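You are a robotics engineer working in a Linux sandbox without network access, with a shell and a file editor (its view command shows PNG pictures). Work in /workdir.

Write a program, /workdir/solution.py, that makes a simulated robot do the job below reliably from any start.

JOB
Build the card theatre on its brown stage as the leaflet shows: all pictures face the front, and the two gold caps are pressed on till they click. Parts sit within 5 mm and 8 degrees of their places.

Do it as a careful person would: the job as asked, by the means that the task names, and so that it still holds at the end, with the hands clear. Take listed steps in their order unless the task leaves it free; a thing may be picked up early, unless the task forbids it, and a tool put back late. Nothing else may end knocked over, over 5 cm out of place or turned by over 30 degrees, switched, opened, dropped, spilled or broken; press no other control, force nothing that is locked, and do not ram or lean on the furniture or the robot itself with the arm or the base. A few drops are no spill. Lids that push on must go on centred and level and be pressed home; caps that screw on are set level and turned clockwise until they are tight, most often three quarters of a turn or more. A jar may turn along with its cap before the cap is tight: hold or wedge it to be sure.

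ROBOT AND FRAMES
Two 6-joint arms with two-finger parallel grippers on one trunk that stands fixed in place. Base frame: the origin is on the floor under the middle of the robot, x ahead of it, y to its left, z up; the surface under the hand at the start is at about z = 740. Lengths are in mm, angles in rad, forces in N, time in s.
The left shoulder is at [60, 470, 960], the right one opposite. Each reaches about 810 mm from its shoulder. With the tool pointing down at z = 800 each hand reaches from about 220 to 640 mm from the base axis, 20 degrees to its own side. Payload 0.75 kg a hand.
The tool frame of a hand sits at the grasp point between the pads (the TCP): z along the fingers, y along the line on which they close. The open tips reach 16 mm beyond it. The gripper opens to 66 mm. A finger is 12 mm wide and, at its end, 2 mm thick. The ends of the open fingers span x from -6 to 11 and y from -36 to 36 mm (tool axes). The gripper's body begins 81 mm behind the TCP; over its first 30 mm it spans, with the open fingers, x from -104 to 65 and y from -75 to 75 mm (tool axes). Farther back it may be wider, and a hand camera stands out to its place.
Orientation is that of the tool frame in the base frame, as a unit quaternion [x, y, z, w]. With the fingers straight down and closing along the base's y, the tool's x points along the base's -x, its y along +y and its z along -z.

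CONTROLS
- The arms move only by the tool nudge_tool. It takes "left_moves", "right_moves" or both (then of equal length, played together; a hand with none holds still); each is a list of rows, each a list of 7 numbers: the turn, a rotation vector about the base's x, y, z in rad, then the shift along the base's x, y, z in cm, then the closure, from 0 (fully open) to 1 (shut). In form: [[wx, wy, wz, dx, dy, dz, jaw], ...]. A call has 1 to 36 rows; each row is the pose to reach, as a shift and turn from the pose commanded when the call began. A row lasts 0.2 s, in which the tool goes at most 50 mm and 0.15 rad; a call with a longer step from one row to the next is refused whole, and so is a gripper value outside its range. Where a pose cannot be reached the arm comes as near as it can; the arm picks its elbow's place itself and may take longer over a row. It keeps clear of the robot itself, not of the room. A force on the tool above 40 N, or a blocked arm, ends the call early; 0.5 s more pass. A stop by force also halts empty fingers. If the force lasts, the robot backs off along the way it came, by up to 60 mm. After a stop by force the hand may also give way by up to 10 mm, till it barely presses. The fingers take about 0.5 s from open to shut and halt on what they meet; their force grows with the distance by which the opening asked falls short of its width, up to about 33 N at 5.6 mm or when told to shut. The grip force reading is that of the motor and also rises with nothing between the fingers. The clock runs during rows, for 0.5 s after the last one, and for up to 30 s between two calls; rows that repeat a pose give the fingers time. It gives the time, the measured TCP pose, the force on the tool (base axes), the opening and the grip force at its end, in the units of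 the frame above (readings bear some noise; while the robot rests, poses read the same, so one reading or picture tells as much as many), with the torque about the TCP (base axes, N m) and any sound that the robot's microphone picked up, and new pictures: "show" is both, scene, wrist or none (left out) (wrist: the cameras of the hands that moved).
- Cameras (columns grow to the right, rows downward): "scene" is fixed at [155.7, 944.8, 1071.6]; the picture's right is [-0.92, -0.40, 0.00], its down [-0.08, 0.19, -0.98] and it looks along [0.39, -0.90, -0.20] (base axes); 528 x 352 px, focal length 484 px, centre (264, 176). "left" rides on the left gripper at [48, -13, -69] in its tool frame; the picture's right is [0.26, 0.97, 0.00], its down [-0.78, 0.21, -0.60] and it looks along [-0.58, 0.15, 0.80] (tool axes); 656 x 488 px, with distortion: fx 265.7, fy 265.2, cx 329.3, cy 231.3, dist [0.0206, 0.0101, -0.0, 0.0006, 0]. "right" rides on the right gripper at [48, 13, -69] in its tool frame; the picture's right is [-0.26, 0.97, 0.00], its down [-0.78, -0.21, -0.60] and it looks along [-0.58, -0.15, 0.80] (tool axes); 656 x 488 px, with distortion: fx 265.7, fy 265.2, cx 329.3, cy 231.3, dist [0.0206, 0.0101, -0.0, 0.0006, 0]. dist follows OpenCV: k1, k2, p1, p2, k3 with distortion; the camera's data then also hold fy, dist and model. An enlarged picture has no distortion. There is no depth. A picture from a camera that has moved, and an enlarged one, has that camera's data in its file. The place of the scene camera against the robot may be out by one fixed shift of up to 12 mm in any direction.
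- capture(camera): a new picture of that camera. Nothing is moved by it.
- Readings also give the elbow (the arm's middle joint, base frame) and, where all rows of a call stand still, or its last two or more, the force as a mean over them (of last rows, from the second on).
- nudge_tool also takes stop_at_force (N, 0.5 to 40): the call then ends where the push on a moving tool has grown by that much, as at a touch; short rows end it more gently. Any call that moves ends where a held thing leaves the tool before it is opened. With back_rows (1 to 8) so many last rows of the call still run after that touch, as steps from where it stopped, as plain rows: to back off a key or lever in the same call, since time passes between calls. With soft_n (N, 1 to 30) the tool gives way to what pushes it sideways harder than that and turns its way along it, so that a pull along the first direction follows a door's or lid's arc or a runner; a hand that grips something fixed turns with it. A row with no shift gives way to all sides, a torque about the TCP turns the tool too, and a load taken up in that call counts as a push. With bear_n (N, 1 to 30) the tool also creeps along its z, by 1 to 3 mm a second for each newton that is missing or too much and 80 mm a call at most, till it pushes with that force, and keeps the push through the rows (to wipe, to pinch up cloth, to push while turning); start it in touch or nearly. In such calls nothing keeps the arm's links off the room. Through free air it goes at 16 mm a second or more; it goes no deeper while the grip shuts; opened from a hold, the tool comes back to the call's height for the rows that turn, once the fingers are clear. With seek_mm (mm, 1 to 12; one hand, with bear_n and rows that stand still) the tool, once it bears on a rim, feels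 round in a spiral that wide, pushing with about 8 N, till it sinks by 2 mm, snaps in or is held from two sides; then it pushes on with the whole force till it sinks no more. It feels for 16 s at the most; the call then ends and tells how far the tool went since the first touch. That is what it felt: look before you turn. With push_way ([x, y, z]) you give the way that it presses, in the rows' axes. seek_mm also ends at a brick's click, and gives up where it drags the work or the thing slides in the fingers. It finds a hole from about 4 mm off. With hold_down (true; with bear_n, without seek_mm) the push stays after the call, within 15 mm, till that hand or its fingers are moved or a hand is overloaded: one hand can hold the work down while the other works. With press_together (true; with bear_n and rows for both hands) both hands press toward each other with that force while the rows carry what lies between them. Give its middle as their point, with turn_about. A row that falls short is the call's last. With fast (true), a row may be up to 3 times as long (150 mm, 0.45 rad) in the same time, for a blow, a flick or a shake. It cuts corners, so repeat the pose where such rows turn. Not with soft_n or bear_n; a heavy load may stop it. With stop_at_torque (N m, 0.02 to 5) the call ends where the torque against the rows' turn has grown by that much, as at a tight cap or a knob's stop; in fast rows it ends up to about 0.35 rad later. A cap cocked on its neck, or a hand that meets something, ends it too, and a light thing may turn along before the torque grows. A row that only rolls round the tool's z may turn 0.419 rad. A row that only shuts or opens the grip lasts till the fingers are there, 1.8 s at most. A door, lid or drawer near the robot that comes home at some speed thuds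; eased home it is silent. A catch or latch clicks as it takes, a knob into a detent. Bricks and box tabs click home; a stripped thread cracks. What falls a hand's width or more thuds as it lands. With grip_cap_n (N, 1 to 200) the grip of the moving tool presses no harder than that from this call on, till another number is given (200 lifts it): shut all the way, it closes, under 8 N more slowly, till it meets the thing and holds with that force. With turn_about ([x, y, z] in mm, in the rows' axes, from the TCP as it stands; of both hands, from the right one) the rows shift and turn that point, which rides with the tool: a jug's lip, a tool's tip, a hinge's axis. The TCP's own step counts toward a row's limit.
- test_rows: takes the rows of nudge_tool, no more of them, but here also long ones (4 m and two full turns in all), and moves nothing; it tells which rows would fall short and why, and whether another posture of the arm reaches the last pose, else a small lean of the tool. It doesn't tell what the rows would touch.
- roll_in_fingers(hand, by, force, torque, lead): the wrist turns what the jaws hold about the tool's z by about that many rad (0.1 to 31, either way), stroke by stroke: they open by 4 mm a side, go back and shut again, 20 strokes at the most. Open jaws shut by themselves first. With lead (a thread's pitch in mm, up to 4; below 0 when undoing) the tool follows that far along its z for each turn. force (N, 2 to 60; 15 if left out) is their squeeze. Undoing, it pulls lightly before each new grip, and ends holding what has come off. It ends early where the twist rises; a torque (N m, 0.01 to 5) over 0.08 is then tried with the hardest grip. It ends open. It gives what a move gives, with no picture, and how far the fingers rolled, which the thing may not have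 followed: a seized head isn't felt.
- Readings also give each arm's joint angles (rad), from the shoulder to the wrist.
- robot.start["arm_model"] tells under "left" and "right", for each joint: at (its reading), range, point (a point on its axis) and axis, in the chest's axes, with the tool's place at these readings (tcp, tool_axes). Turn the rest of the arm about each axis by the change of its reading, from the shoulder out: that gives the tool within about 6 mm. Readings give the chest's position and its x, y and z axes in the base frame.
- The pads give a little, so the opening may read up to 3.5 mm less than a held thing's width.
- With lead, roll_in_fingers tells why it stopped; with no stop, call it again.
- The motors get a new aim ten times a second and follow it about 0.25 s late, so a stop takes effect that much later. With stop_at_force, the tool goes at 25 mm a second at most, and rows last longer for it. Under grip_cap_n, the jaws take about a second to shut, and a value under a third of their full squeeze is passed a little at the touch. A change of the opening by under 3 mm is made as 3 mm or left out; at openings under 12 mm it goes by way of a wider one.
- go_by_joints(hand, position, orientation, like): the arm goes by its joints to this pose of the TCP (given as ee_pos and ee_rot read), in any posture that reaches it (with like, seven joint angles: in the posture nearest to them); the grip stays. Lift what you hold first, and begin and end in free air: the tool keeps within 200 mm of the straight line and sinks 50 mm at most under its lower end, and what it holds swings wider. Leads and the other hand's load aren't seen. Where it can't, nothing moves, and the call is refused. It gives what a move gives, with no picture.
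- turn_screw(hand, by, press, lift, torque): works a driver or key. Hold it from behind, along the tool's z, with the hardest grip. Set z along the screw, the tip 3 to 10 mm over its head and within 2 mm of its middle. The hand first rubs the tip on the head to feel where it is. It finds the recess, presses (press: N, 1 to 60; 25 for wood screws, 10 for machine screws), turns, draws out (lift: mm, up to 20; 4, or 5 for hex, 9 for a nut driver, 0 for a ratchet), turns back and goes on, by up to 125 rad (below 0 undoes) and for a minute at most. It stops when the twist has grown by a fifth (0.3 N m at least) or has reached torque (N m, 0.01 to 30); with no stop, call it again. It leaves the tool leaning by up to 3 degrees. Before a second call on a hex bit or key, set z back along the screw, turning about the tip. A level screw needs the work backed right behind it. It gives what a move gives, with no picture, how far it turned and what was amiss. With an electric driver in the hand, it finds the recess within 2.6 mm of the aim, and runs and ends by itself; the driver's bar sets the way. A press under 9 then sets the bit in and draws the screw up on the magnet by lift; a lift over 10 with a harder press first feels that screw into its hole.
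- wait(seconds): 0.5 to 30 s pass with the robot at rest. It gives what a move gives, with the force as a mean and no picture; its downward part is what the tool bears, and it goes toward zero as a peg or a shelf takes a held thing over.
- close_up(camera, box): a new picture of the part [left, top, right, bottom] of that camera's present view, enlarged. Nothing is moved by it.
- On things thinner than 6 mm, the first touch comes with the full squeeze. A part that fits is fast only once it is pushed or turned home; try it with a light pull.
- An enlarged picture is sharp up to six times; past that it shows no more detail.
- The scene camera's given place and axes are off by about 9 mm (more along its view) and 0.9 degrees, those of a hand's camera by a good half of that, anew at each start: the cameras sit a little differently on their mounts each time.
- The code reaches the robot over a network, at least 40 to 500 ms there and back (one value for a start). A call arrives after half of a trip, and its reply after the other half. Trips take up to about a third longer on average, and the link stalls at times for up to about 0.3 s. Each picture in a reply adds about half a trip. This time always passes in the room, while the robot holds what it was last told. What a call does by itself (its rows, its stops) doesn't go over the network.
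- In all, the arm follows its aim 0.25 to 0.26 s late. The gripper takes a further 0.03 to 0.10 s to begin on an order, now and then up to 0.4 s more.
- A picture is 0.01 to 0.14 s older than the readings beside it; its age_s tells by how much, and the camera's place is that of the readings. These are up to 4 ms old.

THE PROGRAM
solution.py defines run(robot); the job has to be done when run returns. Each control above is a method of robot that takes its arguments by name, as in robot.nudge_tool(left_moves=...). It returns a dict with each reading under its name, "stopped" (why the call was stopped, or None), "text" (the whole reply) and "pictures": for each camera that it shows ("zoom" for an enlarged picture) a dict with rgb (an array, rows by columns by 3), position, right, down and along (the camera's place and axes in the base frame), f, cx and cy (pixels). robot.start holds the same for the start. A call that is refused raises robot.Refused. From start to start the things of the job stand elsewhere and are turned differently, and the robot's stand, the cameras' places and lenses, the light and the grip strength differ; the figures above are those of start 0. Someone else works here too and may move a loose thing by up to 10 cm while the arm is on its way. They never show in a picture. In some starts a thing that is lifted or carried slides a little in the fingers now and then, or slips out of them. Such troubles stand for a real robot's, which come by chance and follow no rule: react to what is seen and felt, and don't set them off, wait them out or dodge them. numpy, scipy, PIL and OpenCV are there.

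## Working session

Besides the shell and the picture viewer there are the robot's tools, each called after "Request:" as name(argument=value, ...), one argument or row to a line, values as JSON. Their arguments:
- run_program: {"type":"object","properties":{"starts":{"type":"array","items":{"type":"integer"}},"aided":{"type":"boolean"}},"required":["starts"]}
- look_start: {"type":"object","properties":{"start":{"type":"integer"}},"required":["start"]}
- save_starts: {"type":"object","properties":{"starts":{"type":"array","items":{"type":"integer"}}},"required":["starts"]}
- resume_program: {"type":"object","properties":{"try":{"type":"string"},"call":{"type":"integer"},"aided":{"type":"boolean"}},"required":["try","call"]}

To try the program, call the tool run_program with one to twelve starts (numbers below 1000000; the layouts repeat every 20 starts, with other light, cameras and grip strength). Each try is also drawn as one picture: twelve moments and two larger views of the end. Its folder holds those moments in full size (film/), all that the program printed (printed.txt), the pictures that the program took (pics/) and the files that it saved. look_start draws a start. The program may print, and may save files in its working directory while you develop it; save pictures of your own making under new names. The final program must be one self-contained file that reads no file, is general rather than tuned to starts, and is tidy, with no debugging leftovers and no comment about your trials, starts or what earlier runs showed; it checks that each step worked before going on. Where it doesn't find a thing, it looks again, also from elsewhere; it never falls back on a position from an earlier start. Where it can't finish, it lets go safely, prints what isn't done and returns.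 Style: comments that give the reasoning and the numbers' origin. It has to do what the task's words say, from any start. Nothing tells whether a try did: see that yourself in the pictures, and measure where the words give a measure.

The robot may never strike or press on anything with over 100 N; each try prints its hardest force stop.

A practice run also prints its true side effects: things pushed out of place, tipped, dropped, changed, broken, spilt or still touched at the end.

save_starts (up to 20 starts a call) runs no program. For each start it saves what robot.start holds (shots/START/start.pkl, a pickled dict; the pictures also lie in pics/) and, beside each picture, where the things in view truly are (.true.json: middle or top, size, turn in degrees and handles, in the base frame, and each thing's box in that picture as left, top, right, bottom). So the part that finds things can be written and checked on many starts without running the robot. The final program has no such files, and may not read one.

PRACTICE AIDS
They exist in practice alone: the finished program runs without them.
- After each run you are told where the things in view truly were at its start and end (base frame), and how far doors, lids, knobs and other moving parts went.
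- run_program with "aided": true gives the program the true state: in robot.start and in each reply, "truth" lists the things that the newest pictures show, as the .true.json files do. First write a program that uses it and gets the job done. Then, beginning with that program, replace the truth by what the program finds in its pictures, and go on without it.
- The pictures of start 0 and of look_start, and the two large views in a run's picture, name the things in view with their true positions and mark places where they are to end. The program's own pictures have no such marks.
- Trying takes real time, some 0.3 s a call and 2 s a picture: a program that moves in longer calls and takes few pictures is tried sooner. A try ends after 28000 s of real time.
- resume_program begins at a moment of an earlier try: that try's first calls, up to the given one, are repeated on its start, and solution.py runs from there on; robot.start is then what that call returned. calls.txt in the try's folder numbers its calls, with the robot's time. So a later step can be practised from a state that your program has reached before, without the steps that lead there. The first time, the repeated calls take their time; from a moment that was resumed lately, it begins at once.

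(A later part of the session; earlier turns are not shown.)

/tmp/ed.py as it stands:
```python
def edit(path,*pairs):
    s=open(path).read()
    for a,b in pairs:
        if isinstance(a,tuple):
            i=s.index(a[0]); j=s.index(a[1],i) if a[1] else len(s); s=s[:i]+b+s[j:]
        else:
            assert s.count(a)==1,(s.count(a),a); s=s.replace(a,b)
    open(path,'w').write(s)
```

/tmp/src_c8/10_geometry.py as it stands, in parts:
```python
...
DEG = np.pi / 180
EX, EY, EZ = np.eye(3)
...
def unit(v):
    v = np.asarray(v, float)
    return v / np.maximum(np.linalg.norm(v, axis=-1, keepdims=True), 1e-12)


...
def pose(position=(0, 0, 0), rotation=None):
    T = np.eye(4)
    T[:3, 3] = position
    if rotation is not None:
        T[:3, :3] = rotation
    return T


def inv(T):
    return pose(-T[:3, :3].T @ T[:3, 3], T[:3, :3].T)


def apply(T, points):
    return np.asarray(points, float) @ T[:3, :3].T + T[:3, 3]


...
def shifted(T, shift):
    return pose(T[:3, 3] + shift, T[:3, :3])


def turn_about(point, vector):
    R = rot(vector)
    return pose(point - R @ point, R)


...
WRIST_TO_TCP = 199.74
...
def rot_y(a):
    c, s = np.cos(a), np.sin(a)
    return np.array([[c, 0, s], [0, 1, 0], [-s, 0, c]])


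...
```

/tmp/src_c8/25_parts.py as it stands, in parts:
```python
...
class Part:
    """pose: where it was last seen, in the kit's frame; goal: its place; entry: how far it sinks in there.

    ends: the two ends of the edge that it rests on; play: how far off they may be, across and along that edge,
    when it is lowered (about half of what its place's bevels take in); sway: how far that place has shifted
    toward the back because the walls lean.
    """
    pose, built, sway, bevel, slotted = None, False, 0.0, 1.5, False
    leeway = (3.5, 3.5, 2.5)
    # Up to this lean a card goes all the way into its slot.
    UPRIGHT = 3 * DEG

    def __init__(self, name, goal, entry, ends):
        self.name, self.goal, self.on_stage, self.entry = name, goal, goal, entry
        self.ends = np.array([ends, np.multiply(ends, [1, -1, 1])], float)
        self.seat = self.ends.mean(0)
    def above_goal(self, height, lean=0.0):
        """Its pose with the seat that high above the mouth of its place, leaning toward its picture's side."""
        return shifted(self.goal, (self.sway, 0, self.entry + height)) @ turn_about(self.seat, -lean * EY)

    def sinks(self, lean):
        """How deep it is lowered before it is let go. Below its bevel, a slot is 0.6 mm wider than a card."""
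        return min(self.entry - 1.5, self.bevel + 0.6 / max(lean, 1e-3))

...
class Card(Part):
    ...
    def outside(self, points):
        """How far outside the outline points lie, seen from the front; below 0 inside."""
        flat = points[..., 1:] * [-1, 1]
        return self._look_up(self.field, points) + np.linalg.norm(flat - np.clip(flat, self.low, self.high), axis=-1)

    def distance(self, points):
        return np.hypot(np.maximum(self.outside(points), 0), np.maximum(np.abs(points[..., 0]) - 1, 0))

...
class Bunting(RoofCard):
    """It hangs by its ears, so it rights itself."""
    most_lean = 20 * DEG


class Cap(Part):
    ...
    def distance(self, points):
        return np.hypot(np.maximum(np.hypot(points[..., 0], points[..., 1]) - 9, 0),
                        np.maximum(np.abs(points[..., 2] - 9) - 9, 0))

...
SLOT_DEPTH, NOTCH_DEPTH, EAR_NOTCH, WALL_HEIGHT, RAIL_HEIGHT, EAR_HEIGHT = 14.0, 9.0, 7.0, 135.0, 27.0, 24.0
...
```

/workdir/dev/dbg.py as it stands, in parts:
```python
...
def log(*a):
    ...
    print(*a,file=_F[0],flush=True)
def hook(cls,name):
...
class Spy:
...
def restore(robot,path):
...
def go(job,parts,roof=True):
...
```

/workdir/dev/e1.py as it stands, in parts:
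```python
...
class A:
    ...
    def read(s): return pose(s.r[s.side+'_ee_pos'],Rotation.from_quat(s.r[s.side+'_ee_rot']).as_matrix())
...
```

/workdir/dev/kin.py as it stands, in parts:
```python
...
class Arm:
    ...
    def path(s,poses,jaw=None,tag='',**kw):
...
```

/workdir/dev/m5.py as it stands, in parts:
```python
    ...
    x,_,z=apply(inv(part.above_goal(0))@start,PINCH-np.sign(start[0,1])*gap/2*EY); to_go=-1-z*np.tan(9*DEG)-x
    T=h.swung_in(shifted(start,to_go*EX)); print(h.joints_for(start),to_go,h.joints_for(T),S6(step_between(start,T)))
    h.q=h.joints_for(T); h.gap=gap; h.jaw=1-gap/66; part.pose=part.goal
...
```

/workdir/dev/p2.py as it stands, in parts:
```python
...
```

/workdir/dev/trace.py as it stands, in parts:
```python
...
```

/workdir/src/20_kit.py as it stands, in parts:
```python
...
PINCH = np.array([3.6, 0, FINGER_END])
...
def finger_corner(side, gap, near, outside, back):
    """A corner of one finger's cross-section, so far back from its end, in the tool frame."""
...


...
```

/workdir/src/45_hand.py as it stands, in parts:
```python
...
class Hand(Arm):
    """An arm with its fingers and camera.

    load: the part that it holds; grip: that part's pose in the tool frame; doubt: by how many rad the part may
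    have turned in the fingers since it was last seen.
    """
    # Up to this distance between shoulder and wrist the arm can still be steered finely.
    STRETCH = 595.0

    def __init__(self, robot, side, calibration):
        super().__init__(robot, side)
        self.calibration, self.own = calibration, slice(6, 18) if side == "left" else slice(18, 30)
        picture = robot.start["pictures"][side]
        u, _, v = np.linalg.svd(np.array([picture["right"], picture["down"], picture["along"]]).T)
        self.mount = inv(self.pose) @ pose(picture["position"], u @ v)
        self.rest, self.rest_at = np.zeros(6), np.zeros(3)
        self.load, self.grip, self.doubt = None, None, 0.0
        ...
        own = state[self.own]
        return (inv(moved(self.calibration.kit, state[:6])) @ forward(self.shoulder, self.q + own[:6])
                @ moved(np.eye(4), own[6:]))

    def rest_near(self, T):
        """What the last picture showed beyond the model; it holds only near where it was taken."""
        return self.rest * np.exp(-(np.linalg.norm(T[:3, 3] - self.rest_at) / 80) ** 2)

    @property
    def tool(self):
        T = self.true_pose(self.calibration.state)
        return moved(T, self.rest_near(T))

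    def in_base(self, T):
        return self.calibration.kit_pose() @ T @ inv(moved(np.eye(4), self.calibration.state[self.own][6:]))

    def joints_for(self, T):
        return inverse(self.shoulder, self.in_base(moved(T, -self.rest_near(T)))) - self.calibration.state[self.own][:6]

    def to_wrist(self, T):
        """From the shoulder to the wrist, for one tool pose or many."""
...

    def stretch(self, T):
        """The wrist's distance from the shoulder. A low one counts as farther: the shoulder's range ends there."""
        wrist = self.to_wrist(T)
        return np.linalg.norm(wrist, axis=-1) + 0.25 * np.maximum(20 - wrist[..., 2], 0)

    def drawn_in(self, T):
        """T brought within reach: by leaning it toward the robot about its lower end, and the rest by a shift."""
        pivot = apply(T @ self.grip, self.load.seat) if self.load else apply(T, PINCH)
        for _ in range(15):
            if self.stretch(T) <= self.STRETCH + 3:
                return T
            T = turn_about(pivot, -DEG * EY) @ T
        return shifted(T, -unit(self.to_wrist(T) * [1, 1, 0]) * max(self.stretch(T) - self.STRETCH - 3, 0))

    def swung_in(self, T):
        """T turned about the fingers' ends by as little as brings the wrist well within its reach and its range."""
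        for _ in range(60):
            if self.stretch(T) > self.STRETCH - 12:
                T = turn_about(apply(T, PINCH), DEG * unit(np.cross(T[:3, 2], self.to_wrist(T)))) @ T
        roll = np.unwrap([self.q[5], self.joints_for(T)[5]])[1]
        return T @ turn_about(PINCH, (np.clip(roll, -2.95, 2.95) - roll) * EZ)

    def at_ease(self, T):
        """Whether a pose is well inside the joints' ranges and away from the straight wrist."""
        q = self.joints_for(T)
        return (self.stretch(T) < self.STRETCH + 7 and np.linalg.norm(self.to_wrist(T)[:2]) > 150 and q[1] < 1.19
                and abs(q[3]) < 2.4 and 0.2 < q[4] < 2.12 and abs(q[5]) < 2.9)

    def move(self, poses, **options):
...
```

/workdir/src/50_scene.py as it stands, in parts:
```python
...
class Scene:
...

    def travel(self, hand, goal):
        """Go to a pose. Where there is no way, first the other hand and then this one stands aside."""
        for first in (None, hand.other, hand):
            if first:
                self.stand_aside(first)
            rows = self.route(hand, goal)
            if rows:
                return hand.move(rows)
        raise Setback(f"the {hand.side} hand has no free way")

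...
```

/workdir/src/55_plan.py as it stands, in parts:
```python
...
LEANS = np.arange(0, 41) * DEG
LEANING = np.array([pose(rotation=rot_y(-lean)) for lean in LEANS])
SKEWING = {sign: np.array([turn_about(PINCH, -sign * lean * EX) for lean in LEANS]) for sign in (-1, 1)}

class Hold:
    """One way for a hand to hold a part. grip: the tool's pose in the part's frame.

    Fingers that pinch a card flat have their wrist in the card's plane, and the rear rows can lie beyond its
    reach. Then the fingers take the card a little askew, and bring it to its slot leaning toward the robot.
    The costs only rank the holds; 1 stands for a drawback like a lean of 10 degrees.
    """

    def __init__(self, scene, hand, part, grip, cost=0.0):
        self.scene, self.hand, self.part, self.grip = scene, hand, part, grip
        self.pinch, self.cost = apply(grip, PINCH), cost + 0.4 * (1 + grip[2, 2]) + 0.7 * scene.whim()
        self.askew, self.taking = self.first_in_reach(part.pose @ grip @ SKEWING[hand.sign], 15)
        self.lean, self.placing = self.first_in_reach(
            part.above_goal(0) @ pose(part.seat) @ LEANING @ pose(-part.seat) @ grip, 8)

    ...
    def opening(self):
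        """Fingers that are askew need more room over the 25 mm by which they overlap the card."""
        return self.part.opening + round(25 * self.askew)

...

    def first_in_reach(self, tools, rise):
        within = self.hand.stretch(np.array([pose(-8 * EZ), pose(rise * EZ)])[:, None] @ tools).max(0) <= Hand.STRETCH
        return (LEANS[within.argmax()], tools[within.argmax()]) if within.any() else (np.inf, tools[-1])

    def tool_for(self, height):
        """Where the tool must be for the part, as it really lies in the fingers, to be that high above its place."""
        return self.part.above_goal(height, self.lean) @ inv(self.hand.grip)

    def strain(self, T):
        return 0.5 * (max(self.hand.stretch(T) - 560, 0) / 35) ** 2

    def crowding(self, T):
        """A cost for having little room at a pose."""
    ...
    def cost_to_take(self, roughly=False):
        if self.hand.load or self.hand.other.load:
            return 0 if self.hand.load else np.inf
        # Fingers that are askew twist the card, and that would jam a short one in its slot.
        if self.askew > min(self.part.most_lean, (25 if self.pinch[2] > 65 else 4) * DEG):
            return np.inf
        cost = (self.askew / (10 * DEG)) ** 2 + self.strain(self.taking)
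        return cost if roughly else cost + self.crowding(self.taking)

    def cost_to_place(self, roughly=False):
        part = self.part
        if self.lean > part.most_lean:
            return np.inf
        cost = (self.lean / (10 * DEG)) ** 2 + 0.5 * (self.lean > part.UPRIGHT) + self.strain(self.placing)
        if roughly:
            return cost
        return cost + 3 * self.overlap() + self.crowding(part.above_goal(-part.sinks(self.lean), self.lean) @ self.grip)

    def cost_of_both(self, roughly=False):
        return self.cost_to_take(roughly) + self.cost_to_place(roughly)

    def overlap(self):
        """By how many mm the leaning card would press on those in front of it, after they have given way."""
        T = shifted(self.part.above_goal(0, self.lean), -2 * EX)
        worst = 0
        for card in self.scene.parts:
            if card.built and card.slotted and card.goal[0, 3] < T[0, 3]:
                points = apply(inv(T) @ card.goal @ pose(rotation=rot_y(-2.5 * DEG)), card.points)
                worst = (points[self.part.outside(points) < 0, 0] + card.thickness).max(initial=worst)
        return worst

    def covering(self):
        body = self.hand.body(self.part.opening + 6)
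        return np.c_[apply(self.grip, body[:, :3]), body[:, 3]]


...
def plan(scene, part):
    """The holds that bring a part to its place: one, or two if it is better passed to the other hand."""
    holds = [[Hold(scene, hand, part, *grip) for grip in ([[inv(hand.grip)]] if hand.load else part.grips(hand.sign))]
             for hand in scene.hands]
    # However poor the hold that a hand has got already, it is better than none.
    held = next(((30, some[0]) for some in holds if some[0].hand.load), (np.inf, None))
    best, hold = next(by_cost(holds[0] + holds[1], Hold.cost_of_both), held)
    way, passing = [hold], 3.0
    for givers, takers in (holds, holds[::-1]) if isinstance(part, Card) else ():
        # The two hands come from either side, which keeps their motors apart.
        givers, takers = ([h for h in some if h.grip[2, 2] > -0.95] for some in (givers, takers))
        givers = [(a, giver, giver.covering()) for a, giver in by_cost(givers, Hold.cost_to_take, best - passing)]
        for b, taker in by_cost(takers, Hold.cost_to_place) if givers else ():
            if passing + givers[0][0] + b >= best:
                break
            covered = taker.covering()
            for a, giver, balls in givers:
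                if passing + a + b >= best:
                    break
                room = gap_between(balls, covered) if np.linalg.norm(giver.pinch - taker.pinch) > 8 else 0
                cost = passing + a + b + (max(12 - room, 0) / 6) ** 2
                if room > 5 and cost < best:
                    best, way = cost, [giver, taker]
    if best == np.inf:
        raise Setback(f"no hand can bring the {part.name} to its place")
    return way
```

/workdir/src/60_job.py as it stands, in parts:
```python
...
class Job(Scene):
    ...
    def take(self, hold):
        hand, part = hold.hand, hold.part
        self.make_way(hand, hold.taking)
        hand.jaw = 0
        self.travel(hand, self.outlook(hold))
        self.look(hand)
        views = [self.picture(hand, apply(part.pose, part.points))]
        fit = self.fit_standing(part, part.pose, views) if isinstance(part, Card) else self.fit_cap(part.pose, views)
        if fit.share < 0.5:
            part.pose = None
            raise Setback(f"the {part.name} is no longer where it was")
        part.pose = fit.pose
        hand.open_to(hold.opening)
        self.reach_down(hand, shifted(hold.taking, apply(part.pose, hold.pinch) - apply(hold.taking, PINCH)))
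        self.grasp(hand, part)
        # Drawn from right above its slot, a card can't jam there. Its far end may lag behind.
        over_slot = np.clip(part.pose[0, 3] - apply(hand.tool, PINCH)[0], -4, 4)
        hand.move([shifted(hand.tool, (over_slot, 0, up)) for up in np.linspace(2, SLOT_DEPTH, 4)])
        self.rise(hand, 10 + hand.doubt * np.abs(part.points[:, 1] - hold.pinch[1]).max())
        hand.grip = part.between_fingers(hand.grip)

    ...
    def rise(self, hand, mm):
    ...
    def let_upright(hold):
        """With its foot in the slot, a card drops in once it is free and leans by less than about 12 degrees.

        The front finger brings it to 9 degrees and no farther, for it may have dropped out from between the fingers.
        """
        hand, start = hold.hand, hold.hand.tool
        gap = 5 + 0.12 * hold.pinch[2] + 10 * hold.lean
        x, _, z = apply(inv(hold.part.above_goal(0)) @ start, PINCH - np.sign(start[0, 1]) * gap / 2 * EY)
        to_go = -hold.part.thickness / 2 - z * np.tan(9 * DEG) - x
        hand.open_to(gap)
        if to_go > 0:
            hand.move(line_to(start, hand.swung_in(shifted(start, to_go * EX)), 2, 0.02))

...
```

```bash
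cd /workdir && python3 - <<'E'
exec(open('/workdir/dev/ed.py').read())
edit('src/45_hand.py',(('''    def drawn_in(self, T):''','''    def at_ease'''),'''    def drawn_in(self, T):
        """T brought within easy reach: by leaning it toward the robot about its lower end, and the rest by a shift."""
        pivot = apply(T @ self.grip, self.load.seat) if self.load else apply(T, PINCH)
        for _ in range(15):
            if self.stretch(T) <= self.EASY:
                return T
            T = turn_about(pivot, -DEG * EY) @ T
        return shifted(T, -unit(self.to_wrist(T) * [1, 1, 0]) * max(self.stretch(T) - self.EASY, 0))

    def swung_in(self, T):
        """T turned about the fingers' ends by as little as brings the wrist within easy reach, 25 degrees at most."""
        for _ in range(25):
            if self.stretch(T) > self.EASY:
                outward = unit(self.to_wrist(T)) - self.LOW * EZ
                T = turn_about(apply(T, PINCH), DEG * unit(np.cross(T[:3, 2], outward))) @ T
        return T

'''),('''    # Up to this distance between shoulder and wrist the arm can still be steered finely.
    STRETCH = 595.0
''','''    # Distances between shoulder and wrist: for moving about, for steering finely, and for need. Beyond that, the
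    # friction in the nearly straight arm reads as a force that stops it.
    EASY, STRETCH, UTMOST = 590.0, 595.0, 600.0
    # The shoulder's range ends a little above the level; below, the reach is less by this much for each mm.
    LOW = 0.25
'''),('''A low one counts as farther: the shoulder's range ends there."""''','''A low one counts as farther."""'''),
('''0.25 * np.maximum(20''','''self.LOW * np.maximum(20'''),('''self.STRETCH + 7''','''self.UTMOST + 2'''))
edit('src/55_plan.py',(('''        self.askew, self.taking =''','''    @property
    def opening'''),'''        # Fingers that are askew twist the card, and that would jam a short one in its slot.
        most_askew = min(part.most_lean, (25 if self.pinch[2] > 65 else 4) * DEG)
        self.askew, self.taking = self.least_lean(part.pose @ grip @ SKEWING[hand.sign], 15, most_askew, most_askew)
        self.lean, self.placing = self.least_lean(part.above_goal(0) @ pose(part.seat) @ LEANING @ pose(-part.seat) @ grip,
                                                  8, min(part.free_lean, part.most_lean), part.most_lean)

'''),(('''    def first_in_reach''','''    def tool_for'''),'''    def least_lean(self, tools, rise, wanted, most):
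        """The first of LEANS whose tool pose is in reach. To keep within the lean wanted, the arm stretches more."""
        stretch = self.hand.stretch(np.array([pose(z * EZ) for z in (-8, rise, -4, rise / 2)])[:, None] @ tools)
        within = (stretch.max(0) <= Hand.STRETCH) | (stretch[2:].max(0) <= Hand.UTMOST) & (LEANS > wanted - 0.99 * DEG)
        within &= LEANS <= most + 1e-6
        return (LEANS[within.argmax()], tools[within.argmax()]) if within.any() else (np.inf, tools[-1])

'''),('''        return 0.5 * (max(self.hand.stretch(T) - 560, 0) / 35) ** 2
''','''        stretch = self.hand.stretch(T)
        return 0.5 * (max(stretch - 560, 0) / 35) ** 2 + 0.4 * max(stretch - Hand.STRETCH, 0)
'''),('''        # Fingers that are askew twist the card, and that would jam a short one in its slot.
        if self.askew > min(self.part.most_lean, (25 if self.pinch[2] > 65 else 4) * DEG):
            return np.inf
        cost = (self.askew / (10 * DEG)) ** 2 + self.strain(self.taking)
''','''        # The twist grows with the length over which the fingers overlap the card.
        cost = (self.askew / (10 * DEG)) ** 2 * (0.5 + self.overlap() / 15) + self.strain(self.taking)
'''),(('''        if self.lean > part.most_lean:''','''    def cost_of_both'''),'''        cost = (self.lean / (10 * DEG)) ** 2 + 0.5 * (self.lean > part.UPRIGHT) + self.strain(self.placing)
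        cost += 4 * max(self.lean - part.free_lean, 0) / DEG
        return cost if roughly else cost + self.crowding(part.above_goal(-part.sinks(self.lean), self.lean) @ self.grip)

'''),(('''    def overlap(self):''','''    def covering'''),'''    def overlap(self):
        """How far above the fingers' ends the card reaches between them."""
        if not 0 < self.askew < np.inf:
            return 0
        pads = apply(self.grip, PADS)
        return np.ptp(np.r_[pads[self.part.outside(pads) < 0, 2], self.pinch[2]])

'''),('''

class Hold:''','''PADS = np.array([finger_corner(1, 0, near, 0, back) for near in (0, 1) for back in range(0, 50, 2)])


class Hold:'''),('''        """Fingers that are askew need more room over the 25 mm by which they overlap the card."""''','''        """Fingers that are askew need more room, over the 25 mm by which they may overlap the card."""'''),
('''    holds = [[Hold(scene''','''    part.free_lean = scene.free_lean(part)
    holds = [[Hold(scene'''))
edit('src/50_scene.py',('''    def travel(self''','''    def free_lean(self, part):
        """How far a card can lean over its slot before it lies on those in front of it, when they have given way."""
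        least = np.pi / 2
        for card in self.parts:
            if part.slotted and card.slotted and card.built and card.goal[0, 3] < part.goal[0, 3] - 10:
                points = apply(inv(part.above_goal(0)) @ card.goal @ pose(rotation=rot_y(self.SLOT_LEANS[0])), card.points)
                x, _, z = points[part.outside(points) < 0].T
                least = np.arctan2(-x - card.thickness - 1.5, z).min(initial=least)
        return least

    def travel(self'''))
edit('src/25_parts.py',('''    pose, built, sway, bevel, slotted = None, False, 0.0, 1.5, False''','''    pose, built, sway, free_lean, bevel, slotted = None, False, 0.0, np.pi / 2, 1.5, False'''))
E
python3 dev/m5.py;  dev/build.sh && python3 dev/p2.py 'ALL[:5]' 2>&1 | cut -c1-260 | tail -22
```

```text
== boat r t40 (-2,58) a0 L39 > l t48 (7,47) ainf L34 c180 t0 real3
[-0.49  1.13  0.78 -1.05  0.62  2.  ] 27.31513894375329 [-0.54  1.13  0.86 -1.29  0.29  2.23] [23.86 -1.74 -1.63 -0.89 -9.24 11.78]
0 [-0.54  1.13  0.86 -1.29  0.29  2.23] 590.0 1.2597032777333397
20 [-0.54  1.09  0.87 -1.2   0.3   2.13] 583.0 2.9519394756896826
40 [-0.54  1.05  0.88 -1.1   0.31  2.02] 578.0 11.588720528874171
80 [-0.54  0.98  0.87 -0.9   0.36  1.82] 571.0 47.916675189476784
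160 [-0.54  0.9   0.76 -0.6   0.5   1.49] 581.0 127.69305933050504
== blossom tree l t48 (1,89) a0 L29 c455 t0 real6
[-0.58  1.13  0.62 -0.79  0.68  1.66] 40.29199101893574 [-0.64  1.12  0.8  -1.18  0.13  2.05] [ 35.07  -1.71  -3.26  -5.24 -15.25  16.4 ]
0 [-0.64  1.12  0.8  -1.18  0.13  2.05] 589.0 -99
20 [-0.64  1.08  0.81 -0.99  0.15  1.86] 584.0 -99
40 [-0.64  1.05  0.8  -0.82  0.17  1.69] 579.0 -99
80 [-0.64  0.99  0.78 -0.57  0.24  1.43] 580.0 63.118912879103
160 [-0.64  0.92  0.65 -0.33  0.38  1.19] 590.0 136.47049864067185
2051 solution.py
(550, 85) rig:l lef:l blu:l tea:l boa:r>lL6 fro:rL12 duc:l lef:l rig:la10 aut:rL18 blo:l bac:la4L5 arc:ra4 rig:r lef:l pur:l cre:rL7[36deg 260mm 1.0]
(450, -115) rig:r lef:r blu:l tea:r boa:r fro:r duc:r lef:r rig:r aut:r blo:l bac:lL2 arc:r rig:r lef:l pur:l[36deg 260mm 1.0] cre:r
(600, -65) rig:r lef:r blu:l>r tea:rL19 boa:rL21 fro:rL2 duc:l>rL6 lef:lL23 rig:rL9 aut:rL12 blo:l>rL25 bac:l>ra16L14 arc:ra17 rig:r lef:l pur:l>ra4L11 cre:ra4L2
(600, 35) rig:l lef:l blu:lL6 tea:r>lL22 boa:r>lL32 fro:rL17 duc:lL7 lef:lL13 rig:rL21 aut:rL23 blo:lL16 bac:la18L15[21deg 225mm 1.0] arc:ra16 rig:r lef:l pur:la4L20 cre:r>la4L2
(500, -115) rig:r lef:r blu:lL10 tea:r boa:r fro:r duc:r lef:r rig:r aut:r blo:lL10 bac:lL8[22deg 212mm 1.0] arc:r rig:r lef:l pur:l>r cre:r
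```

```bash
cd /workdir && python3 - <<'E'
exec(open('/workdir/dev/ed.py').read())
edit('src/45_hand.py',(('''    def drawn_in(self, T):''','''    def at_ease'''),'''    def drawn_in(self, T, reach=EASY):
        """T brought within reach: by a turn about its lower end, short of a straight wrist, and the rest by a shift."""
        pivot = apply(T @ self.grip, self.load.seat) if self.load else apply(T, PINCH)
        for _ in range(20):
            if self.stretch(T) <= self.EASY or self.joints_for(T)[4] < 0.3:
                break
            axis = -EY if self.load else unit(np.cross(T[:3, 2], unit(self.to_wrist(T)) - self.LOW * EZ))
            T = turn_about(pivot, DEG * axis) @ T
        return shifted(T, -unit(self.to_wrist(T) * [1, 1, 0]) * max(self.stretch(T) - reach, 0))

'''))
edit('src/55_plan.py',('''(25 if self.pinch[2] > 65 else 4) * DEG)''','''int(np.interp(self.pinch[2], (60, 120), (4, 25))) * DEG)'''),
(('''        within &= LEANS <= most''','''    def tool_for'''),'''        first = (within | (LEANS > most - 0.99 * DEG)).argmax()
        return LEANS[first], tools[first]

'''),('''        stretch = self.hand.stretch(T)
        return 0.5''','''        stretch = self.hand.stretch(T)
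        if stretch > Hand.UTMOST:
            return np.inf
        return 0.5'''),('''        if not 0 < self.askew < np.inf:
            return 0
''',''))
edit('src/25_parts.py',('most_lean = 20 * DEG','most_lean = 22 * DEG'))
edit('src/60_job.py',('''hand.swung_in(shifted(start, to_go * EX))''','''hand.drawn_in(shifted(start, to_go * EX), hand.STRETCH)'''),
(('''        # Drawn from right above''','''        hand.grip = part.between_fingers'''),'''        # A card jams unless it is drawn from right above its slot; fingers that are askew press it toward the robot.
        back = np.clip(part.pose[0, 3] + 15 * hold.askew - apply(hand.tool, PINCH)[0], 0 if hold.askew else -4, 8)
        hand.move([shifted(hand.tool, (back, 0, up)) for up in np.linspace(0, SLOT_DEPTH, 5)])
        # Its far end may still lag behind.
        self.rise(hand, 10 + 60 * hold.askew + hand.doubt * np.abs(part.points[:, 1] - hold.pinch[1]).max())
'''))
E
sed -i 's/h.swung_in(shifted(start,to_go\*EX))/h.drawn_in(shifted(start,to_go*EX),595)/' dev/m5.py; python3 dev/m5.py | tail -7;  dev/build.sh && python3 dev/p2.py 'ALL[:5]' 2>&1 | cut -c1-260 | tail -22
cat > dev/e21.py <<'E'
import glob
@hook(Arm,'send')
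def _(o,self,aims,**k):
    r=o(self,aims,**k)
    s=[np.linalg.norm(T[:3,3]-WRIST_TO_TCP*T[:3,2]-self.shoulder) for T in aims+[self.pose]]
    if max(s)>599: log(f'      far: aims {max(s[:-1],default=0):.1f} now {s[-1]:.1f} rows {len(aims)}')
    return r
def run(robot):
    spec=eval(open('/workdir/dev/resume.txt').read()); t=robot.start['t']
    for run_,name,n in spec:
        f=sorted(glob.glob(f'/workdir/runs/{run_}/ck_*{name}*'))[-1]; c=int(os.path.basename(f)[3:7])
        tt=[float(l.split()[1]) for l in open(f'/workdir/runs/{run_}/calls.txt') if l.split()[0]==str(c)][0]
        if abs(tt-t)<3: break
    job=restore(Spy(robot),f); todo=[p for p in job.parts if not p.built]
    go(job,todo[:n],n>len(todo))
E
echo "[('045_start12','backdrop',9),('045_start24','backdrop',2),('045_start42','blossom',3)]" > dev/resume.txt; ls runs/045_start{12,24}/ck*backd* runs/045_start42/ck*blos*; dev/build.sh dev/dbg.py dev/trace.py dev/e21.py
```

```text
== blossom tree l t48 (1,89) a0 L29 c455 t0 real7
[-0.58  1.13  0.62 -0.79  0.68  1.66] 40.29199101893574 [-0.61  1.14  0.71 -0.89  0.27  1.76] [ 36.08  -1.2   -2.44  -4.04 -11.92  12.87]
0 [-0.61  1.12  0.76 -0.96  0.26  1.83] 590.0 0.9520048918232565
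20 [-0.61  1.1   0.72 -0.81  0.29  1.68] 589.0 8.94881964272177
40 [-0.61  1.07  0.71 -0.73  0.32  1.59] 586.0 24.76773122339587
80 [-0.61  1.03  0.67 -0.58  0.39  1.44] 589.0 63.611803160642864
160 [-0.63  0.92  0.66 -0.44  0.38  1.28] 589.0 136.2688481100248
2045 solution.py
Traceback (most recent call last):
  File "/workdir/dev/p2.py", line 8, in <module>
    hs=plan(sc,p); h=hs[0]; s=p.name[:3]+':'+'>'.join(f"{h.hand.side[0]}" for h in hs)+(f'a{h.askew/DEG:.0f}' if h.askew else '')+(f'L{hs[-1].lean/DEG:.0f}' if hs[-1].lean else '')
  File "/workdir/src/55_plan.py", line 109, in plan
    best, hold = next(by_cost(holds[0] + holds[1], Hold.cost_of_both), held)
                 ~~~~^^^^^^^^^^^^^^^^^^^^^^^^^^^^^^^^^^^^^^^^^^^^^^^^^^^^^^^
  File "/workdir/src/55_plan.py", line 92, in by_cost
    queue = [(hold.cost + cost(hold, True), True, i) for i, hold in enumerate(holds)]
                          ~~~~^^^^^^^^^^^^
  File "/workdir/src/55_plan.py", line 78, in cost_of_both
    return self.cost_to_take(roughly) + self.cost_to_place(roughly)
           ~~~~~~~~~~~~~~~~~^^^^^^^^^
  File "/workdir/src/55_plan.py", line 68, in cost_to_take
    cost = (self.askew / (10 * DEG)) ** 2 * (0.5 + self.overlap() / 15) + self.strain(self.taking)
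                                                   ~~~~~~~~~~~~^^
  File "/workdir/src/55_plan.py", line 83, in overlap
    return np.ptp(np.r_[pads[self.part.outside(pads) < 0, 2], self.pinch[2]])
                             ^^^^^^^^^^^^^^^^^
AttributeError: 'Cap' object has no attribute 'outside'
runs/045_start12/ck_0474_backdrop.pkl
runs/045_start24/ck_0447_backdrop.pkl
runs/045_start42/ck_0455_blossom_tree.pkl
2204 solution.py
```

```bash
cd /workdir && python3 - <<'E'
exec(open('/workdir/dev/ed.py').read())
edit('src/55_plan.py',('for back in range(0, 50, 2)])','for back in range(0, 50, 2)]) * [1, 0, 1]'),('self.part.outside(pads) < 0','self.part.distance(pads) == 0'))
E
dev/build.sh && python3 dev/p2.py 'ALL[:5]' 2>&1 | cut -c1-260 | tail -22;  dev/build.sh dev/dbg.py dev/trace.py dev/e21.py
```

```text
2045 solution.py
(550, 85) rig:l lef:l blu:l tea:l boa:r>lL6 fro:rL12 duc:l lef:l rig:la6 aut:rL18 blo:l bac:la4L5 arc:ra4 rig:r lef:l pur:l cre:rL7[36deg 260mm 1.0]
(450, -115) rig:r lef:r blu:l tea:r boa:r fro:r duc:r lef:r rig:r aut:r blo:l bac:lL2 arc:r rig:r lef:l pur:l[36deg 260mm 1.0] cre:r
(600, -65) rig:r lef:r blu:l>r tea:rL19 boa:rL21 fro:rL2 duc:l>rL6 lef:lL23 rig:rL9 aut:rL12 blo:l>rL25 bac:l>ra16L14 arc:ra17 rig:r lef:l pur:l>ra4L11 cre:ra4L2
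(600, 35) rig:l lef:l blu:lL6 tea:r>lL22 boa:r>lL32 fro:rL17 duc:lL7 lef:lL13 rig:rL21 aut:rL23 blo:lL16 bac:la18L15[21deg 225mm 1.0] arc:ra16 rig:r lef:l pur:la4L19 cre:r>la4L2
(500, -115) rig:r lef:r blu:lL10 tea:r boa:r fro:r duc:r lef:r rig:r aut:r blo:lL10 bac:lL8[22deg 212mm 1.0] arc:r rig:r lef:l pur:l>r cre:r
2204 solution.py
```

Request:
resume_program(
  try="045_start12",
  call=474,
)

```text
start 12: the program ran to its end; ended at 1641 s after 377 calls; force stops 0; side effects: none; picture: runs/046_start12/film.png
truly, at the start (base frame, mm): blue waves card middle [490.0, 352.0, 775.0], turned -90.0 degrees; teal waves card middle [490.0, -177.0, 779.0], turned -90.0 degrees; duck figure middle [490.0, 239.0, 790.0], turned -90.0 degrees; frog figure middle [490.0, -257.0, 787.0], turned -90.0 degrees; boat figure middle [490.0, -317.0, 797.0], turned -90.0 degrees; reeds card middle [545.0, 247.0, 800.0], turned -90.0 degrees; reeds card middle [545.0, -177.0, 800.0], turned -90.0 degrees; blossom tree middle [543.0, 347.0, 808.0], turned -90.0 degrees; autumn tree middle [543.0, -277.0, 808.0], turned -90.0 degrees; backdrop middle [708.0, 307.0, 827.0], turned -90.0 degrees; curtain arch middle [713.0, -237.0, 827.0], turned -90.0 degrees; roof rail middle [600.0, 307.0, 773.0], turned -90.0 degrees; roof rail middle [600.0, -237.0, 773.0], turned -90.0 degrees; purple bunting card middle [655.0, 307.0, 779.0], turned -90.0 degrees; cream bunting card middle [655.0, -237.0, 779.0], turned -90.0 degrees; footlight cap middle [460.0, 75.0, 765.0], turned -153.0 degrees
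truly, at the end (base frame, mm): blue waves card middle [587.0, 33.0, 776.0], turned -90.0 degrees; teal waves card middle [651.0, 34.0, 780.0], turned -90.0 degrees; duck figure middle [607.0, 54.0, 792.0], turned -90.0 degrees; frog figure middle [608.0, 4.0, 788.0], turned -90.0 degrees; boat figure middle [671.0, 25.0, 798.0], turned -90.0 degrees; reeds card middle [628.0, 92.0, 801.0], turned -90.0 degrees; reeds card middle [629.0, -24.0, 801.0], turned -90.0 degrees; blossom tree middle [672.0, 84.0, 809.0], turned -90.0 degrees; autumn tree middle [671.0, -25.0, 809.0], turned -90.0 degrees; backdrop middle [692.0, 33.0, 828.0], turned -90.0 degrees; curtain arch middle [566.0, 34.0, 828.0], turned -90.0 degrees; roof rail middle [630.0, 112.0, 891.0], turned 0.0 degrees; roof rail middle [629.0, -45.0, 891.0], turned 180.0 degrees; purple bunting card middle [650.0, 34.0, 892.0], turned -90.0 degrees; cream bunting card middle [608.0, 32.0, 892.0], turned -90.0 degrees; footlight cap middle [540.0, 69.0, 776.0], turned -178.0 degrees
```

Request:
resume_program(
  try="045_start42",
  call=455,
)

```text
start 42: the program ran to its end; ended at 1132 s after 160 calls; force stops 0; side effects: none; picture: runs/047_start42/film.png
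truly, at the start (base frame, mm): blue waves card middle [490.0, 252.0, 775.0], turned -90.0 degrees; teal waves card middle [490.0, -277.0, 779.0], turned -90.0 degrees; duck figure middle [490.0, 139.0, 790.0], turned -90.0 degrees; frog figure middle [490.0, -357.0, 787.0], turned -90.0 degrees; boat figure middle [490.0, -417.0, 797.0], turned -90.0 degrees; reeds card middle [545.0, 147.0, 800.0], turned -90.0 degrees; reeds card middle [545.0, -277.0, 800.0], turned -90.0 degrees; blossom tree middle [543.0, 247.0, 808.0], turned -90.0 degrees; autumn tree middle [543.0, -377.0, 808.0], turned -90.0 degrees; backdrop middle [708.0, 207.0, 827.0], turned -90.0 degrees; curtain arch middle [713.0, -337.0, 827.0], turned -90.0 degrees; roof rail middle [600.0, 207.0, 773.0], turned -90.0 degrees; roof rail middle [600.0, -337.0, 773.0], turned -90.0 degrees; purple bunting card middle [655.0, 207.0, 779.0], turned -90.0 degrees; cream bunting card middle [655.0, -337.0, 779.0], turned -90.0 degrees; footlight cap middle [460.0, 27.0, 765.0], turned 95.0 degrees
truly, at the end (base frame, mm): blue waves card middle [587.0, -64.0, 776.0], turned -91.0 degrees; teal waves card middle [650.0, -66.0, 780.0], turned -90.0 degrees; duck figure middle [609.0, -46.0, 791.0], turned -90.0 degrees; frog figure middle [608.0, -94.0, 788.0], turned -91.0 degrees; boat figure middle [671.0, -74.0, 798.0], turned -91.0 degrees; reeds card middle [630.0, -7.0, 801.0], turned -90.0 degrees; reeds card middle [629.0, -123.0, 801.0], turned -90.0 degrees; blossom tree middle [672.0, -16.0, 809.0], turned -91.0 degrees; autumn tree middle [671.0, -124.0, 809.0], turned -91.0 degrees; backdrop middle [689.0, -66.0, 828.0], turned -90.0 degrees; curtain arch middle [567.0, -65.0,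 828.0], turned -90.0 degrees; roof rail middle [600.0, 207.0, 773.0], turned -90.0 degrees; roof rail middle [600.0, -337.0, 773.0], turned -90.0 degrees; purple bunting card middle [655.0, 207.0, 779.0], turned -90.0 degrees; cream bunting card middle [655.0, -337.0, 779.0], turned -90.0 degrees; footlight cap middle [540.0, -29.0, 776.0], turned 104.0 degrees
Trying again: the right arm was stopped
```

```bash
cd /workdir && for r in 046_start12 047_start42; do grep -E "==|held|SETB|far|jaw . 0 |!!" runs/$r/log.txt | sed -E 's/  */ /g; s/\[ /[/g; s/ev0.[0-9]* //; s/ c[0-9]+ t[0-9]+//; s/ rot .*//' | cut -c1-110 | head -32; done
```

```text
== backdrop l t56 (90,128) a21 L15 real597
 jaw l 0 [-1.2 -0.2 0.3 -0. 0.2 -0.4] gap 4.2 F [-5.0, -0.8, 0.2]
 held #2 775 0.89 chg [0.3 -1. 2. 0.1 7.3 -0.2] off [-0.9 13.2 115.2 6.4 14.5 97. ]
 far: aims 600.9 now 599.4 rows 3
 held #4 510 0.94 chg [2.1 0.4 -1.4 0.1 -0. -0. ] off [-0.4 2.9 6.6 -1.2 2.9 5.5]
 far: aims 599.8 now 597.7 rows 4
 held #6 500 0.97 chg [-1.3 0.3 0.8 -0.1 0.1 0.5] off [0. 0.9 -4.6 0.3 0.9 -4.3]
== arch r t64 (-28,128) a16 L0 real675
 jaw r 0 [-1.5 0.2 0.3 -0.1 -0. 0.6] gap 7.4 F [-14.0, -1.0, 2.9]
 far: aims 599.3 now 598.3 rows 9
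 held #10 853 0.96 chg [6.2 0.2 2.9 -0. 2.9 0.1] off [-0.2 -7.6 23.7 -1. -7.4 33.7]
 held #12 878 0.98 chg [-0.4 0. 0.1 -0.1 -0.2 0.1] off [0.6 -0.8 6.7 -0.5 -0.8 7.2]
 held #13 822 0.99 chg [-0. 0.1 0.1 -0.1 0. 0.3] off [-0.6 0.3 -10.6 -0.2 0.3 -10.8]
== right rail r t56 (-3,23) a0 L0 real750
 jaw r 0 [0.1 -0.1 -0.1 0. 0. -0. ] gap 1.2 F [-6.5, 0.1, 2.4]
 held #19 217 0.92 chg [1. 0.2 -0.4 -0.1 -0.2 0. ] off [0.2 -2.8 23.5 0.3 -2.8 23.1]
 held #20 232 0.91 chg [0.6 0.2 0.5 -0.3 -0.2 -0.1] off [0.3 0.7 7.3 0.7 0.7 6.9]
 held #21 235 0.98 chg [-0.6 0. -0.5 -0. -4.1 0.1] off [-0.6 0.8 -8.5 -0.9 1.1 -17.2]
 held #23 209 0.92 chg [-0.1 -0.1 -0.1 0. 0.3 -0. ] off [-0.1 -0.6 -10.5 -0.9 -0.4 -18.8]
 held #26 248 0.95 chg [-0. 0. 0.2 0.1 0.1 0. ] off [-1.1 -10.1 18.2 -1.9 -9.8 10.1]
 held #27 218 0.95 chg [0.4 -0. -0.4 -0.1 0.3 0.1] off [-1.2 0.6 -9.3 -0.7 0.6 -9.7]
 held #29 220 0.95 chg [-0.3 -0.2 0.4 0.7 -1.8 -0.2] off [-1.5 -0. -10.7 -1.2 0.1 -15.7]
 held #32 255 0.97 chg [-0.3 0.1 -0.1 -0.1 0.2 -0.1] off [-2.3 -9.6 14.5 -2.1 -9.5 9.6]
 held #33 212 0.90 chg [0.2 -0. -0.2 0. 0.5 -0. ] off [-0.8 0.7 -9.4 -0.5 0.7 -9.8]
 held #35 223 0.96 chg [0.2 0.1 0.2 -0.5 2.8 0.2] off [-1.7 -1.4 -13.5 -0.7 -1.4 -9.4]
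 held #38 236 0.93 chg [-0.2 0.1 0. -0.1 0.1 0. ] off [-3.8 -4.3 9. -2.4 -4.3 13.5]
 held #40 224 0.99 chg [0.4 -0. 0.2 -0. -0.1 0. ] off [-1.5 0.5 -13.3 -0.6 0.5 -14.2]
== left rail l t40 (6,21) a0 L0 real994
 jaw l 0 [-1.6 0.3 -0.3 -0.1 0.5 -0.1] gap 1.5 F [-1.7, 2.1, 5.6]
 held #47 172 0.68 chg [14.8 0. -11.6 -0.1 -0.2 0. ] off [-0.9 15.6 21.4 -1.5 15.6 21.6]
 held #50 230 0.93 chg [18.9 -0.3 -15.6 0.4 -0.2 0. ] off [1.7 24.2 6.5 1. 24.2 6.5]
 far: aims 604.0 now 603.8 rows 6
== blossom tree l t48 (1,89) a0 L29 real509
 jaw l 0 [-0.1 0. -0.4 -0. 0. 0. ] gap 1.1 F [0.3, 0.1, 3.1]
 held #2 270 1.00 chg [0.5 -0.1 0.5 -0. 0. -0.2] off [0.9 0.6 34.3 1. 0.6 34.4]
 held #3 227 1.00 chg [2.4 -0.1 3.6 0.1 1.6 0.1] off [2.7 1.2 6.3 3. 1.2 5.9]
 held #4 159 0.99 chg [0.1 0.1 -0.1 -0.7 -1.2 0.8] off [0.4 -0.2 -3.8 0.3 -0.2 -3.5]
== backdrop l t64 (28,128) a16 L34 > r t48 (-88,122) a25 L15 real573
 jaw l 0 [-0. -0.2 3.7 -0.2 -0.5 -0.2] gap 4.2 F [14.5, 0.2, 0.0]
 held #7 816 0.95 chg [-0.4 -0.7 2.4 0.5 2.3 -0.4] off [-296.9 63.3 114.1 -298.8 63.5 108. ]
 jaw r 0 [0.4 0.4 0.1 -0. -0.2 -0. ] gap 1.5 F [-3.2, -4.3, 0.0]
 held #8 617 0.85 chg [-0.2 -0.6 1. -0.1 -0.1 0.2] off [0.8 -0.4 128.7 0.7 -0.4 128.2]
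 far: aims 600.5 now 598.8 rows 2
 held #9 480 0.88 chg [0.8 0.1 -1.2 0.2 0.5 0.4] off [3.1 -3.1 5.6 0.7 -3.1 6.5]
 far: aims 599.6 now 598.6 rows 3
 far: aims 599.2 now 597.4 rows 4
 far: aims 599.6 now 597.9 rows 2
 far: aims 599.5 now 597.9 rows 2
 far: aims 599.1 now 595.6 rows 5
 held #10 471 0.87 chg [0. 0. -0.2 0.5 -0.3 -0.6] off [-0.5 0.4 -3.1 -0.2 0.4 -4.4]
== arch r t48 (-16,130) a22 L0 real683
 jaw r 0 [0.2 -0.1 0.7 0.2 -0. -0. ] gap 4.6 F [-9.5, 0.3, 2.9]
 !! c560 1020.3 stopped in row 7 (right hand): the held thing left the tool; the commanded pose is now the mea
SETBACK the right arm was stopped c560 move < take < fetch < build < persist < go < run < <module> < _run_code
== arch r t40 (-18,127) a17 L0 real714
 jaw r 0 [-1.4 -0.1 -0.1 -0.1 0.4 0.2] gap 4.6 F [-4.4, -0.9, 0.4]
 far: aims 600.9 now 600.4 rows 8
 far: aims 600.2 now 589.7 rows 10
 held #16 856 0.97 chg [0.2 0.2 -0. -0.2 0.5 -0.1] off [0.4 -0.5 35.6 1.2 -0.5 36.7]
 held #17 867 0.97 chg [0.2 0.1 -0. -0.1 -0.1 0. ] off [-2.3 0.1 3.9 -1.9 0.1 4.4]
 held #18 844 0.99 chg [0.1 0.1 0.1 -0.1 -0. 0.2] off [-0.1 0.1 -12.4 -0.2 0.1 -12.4]
```

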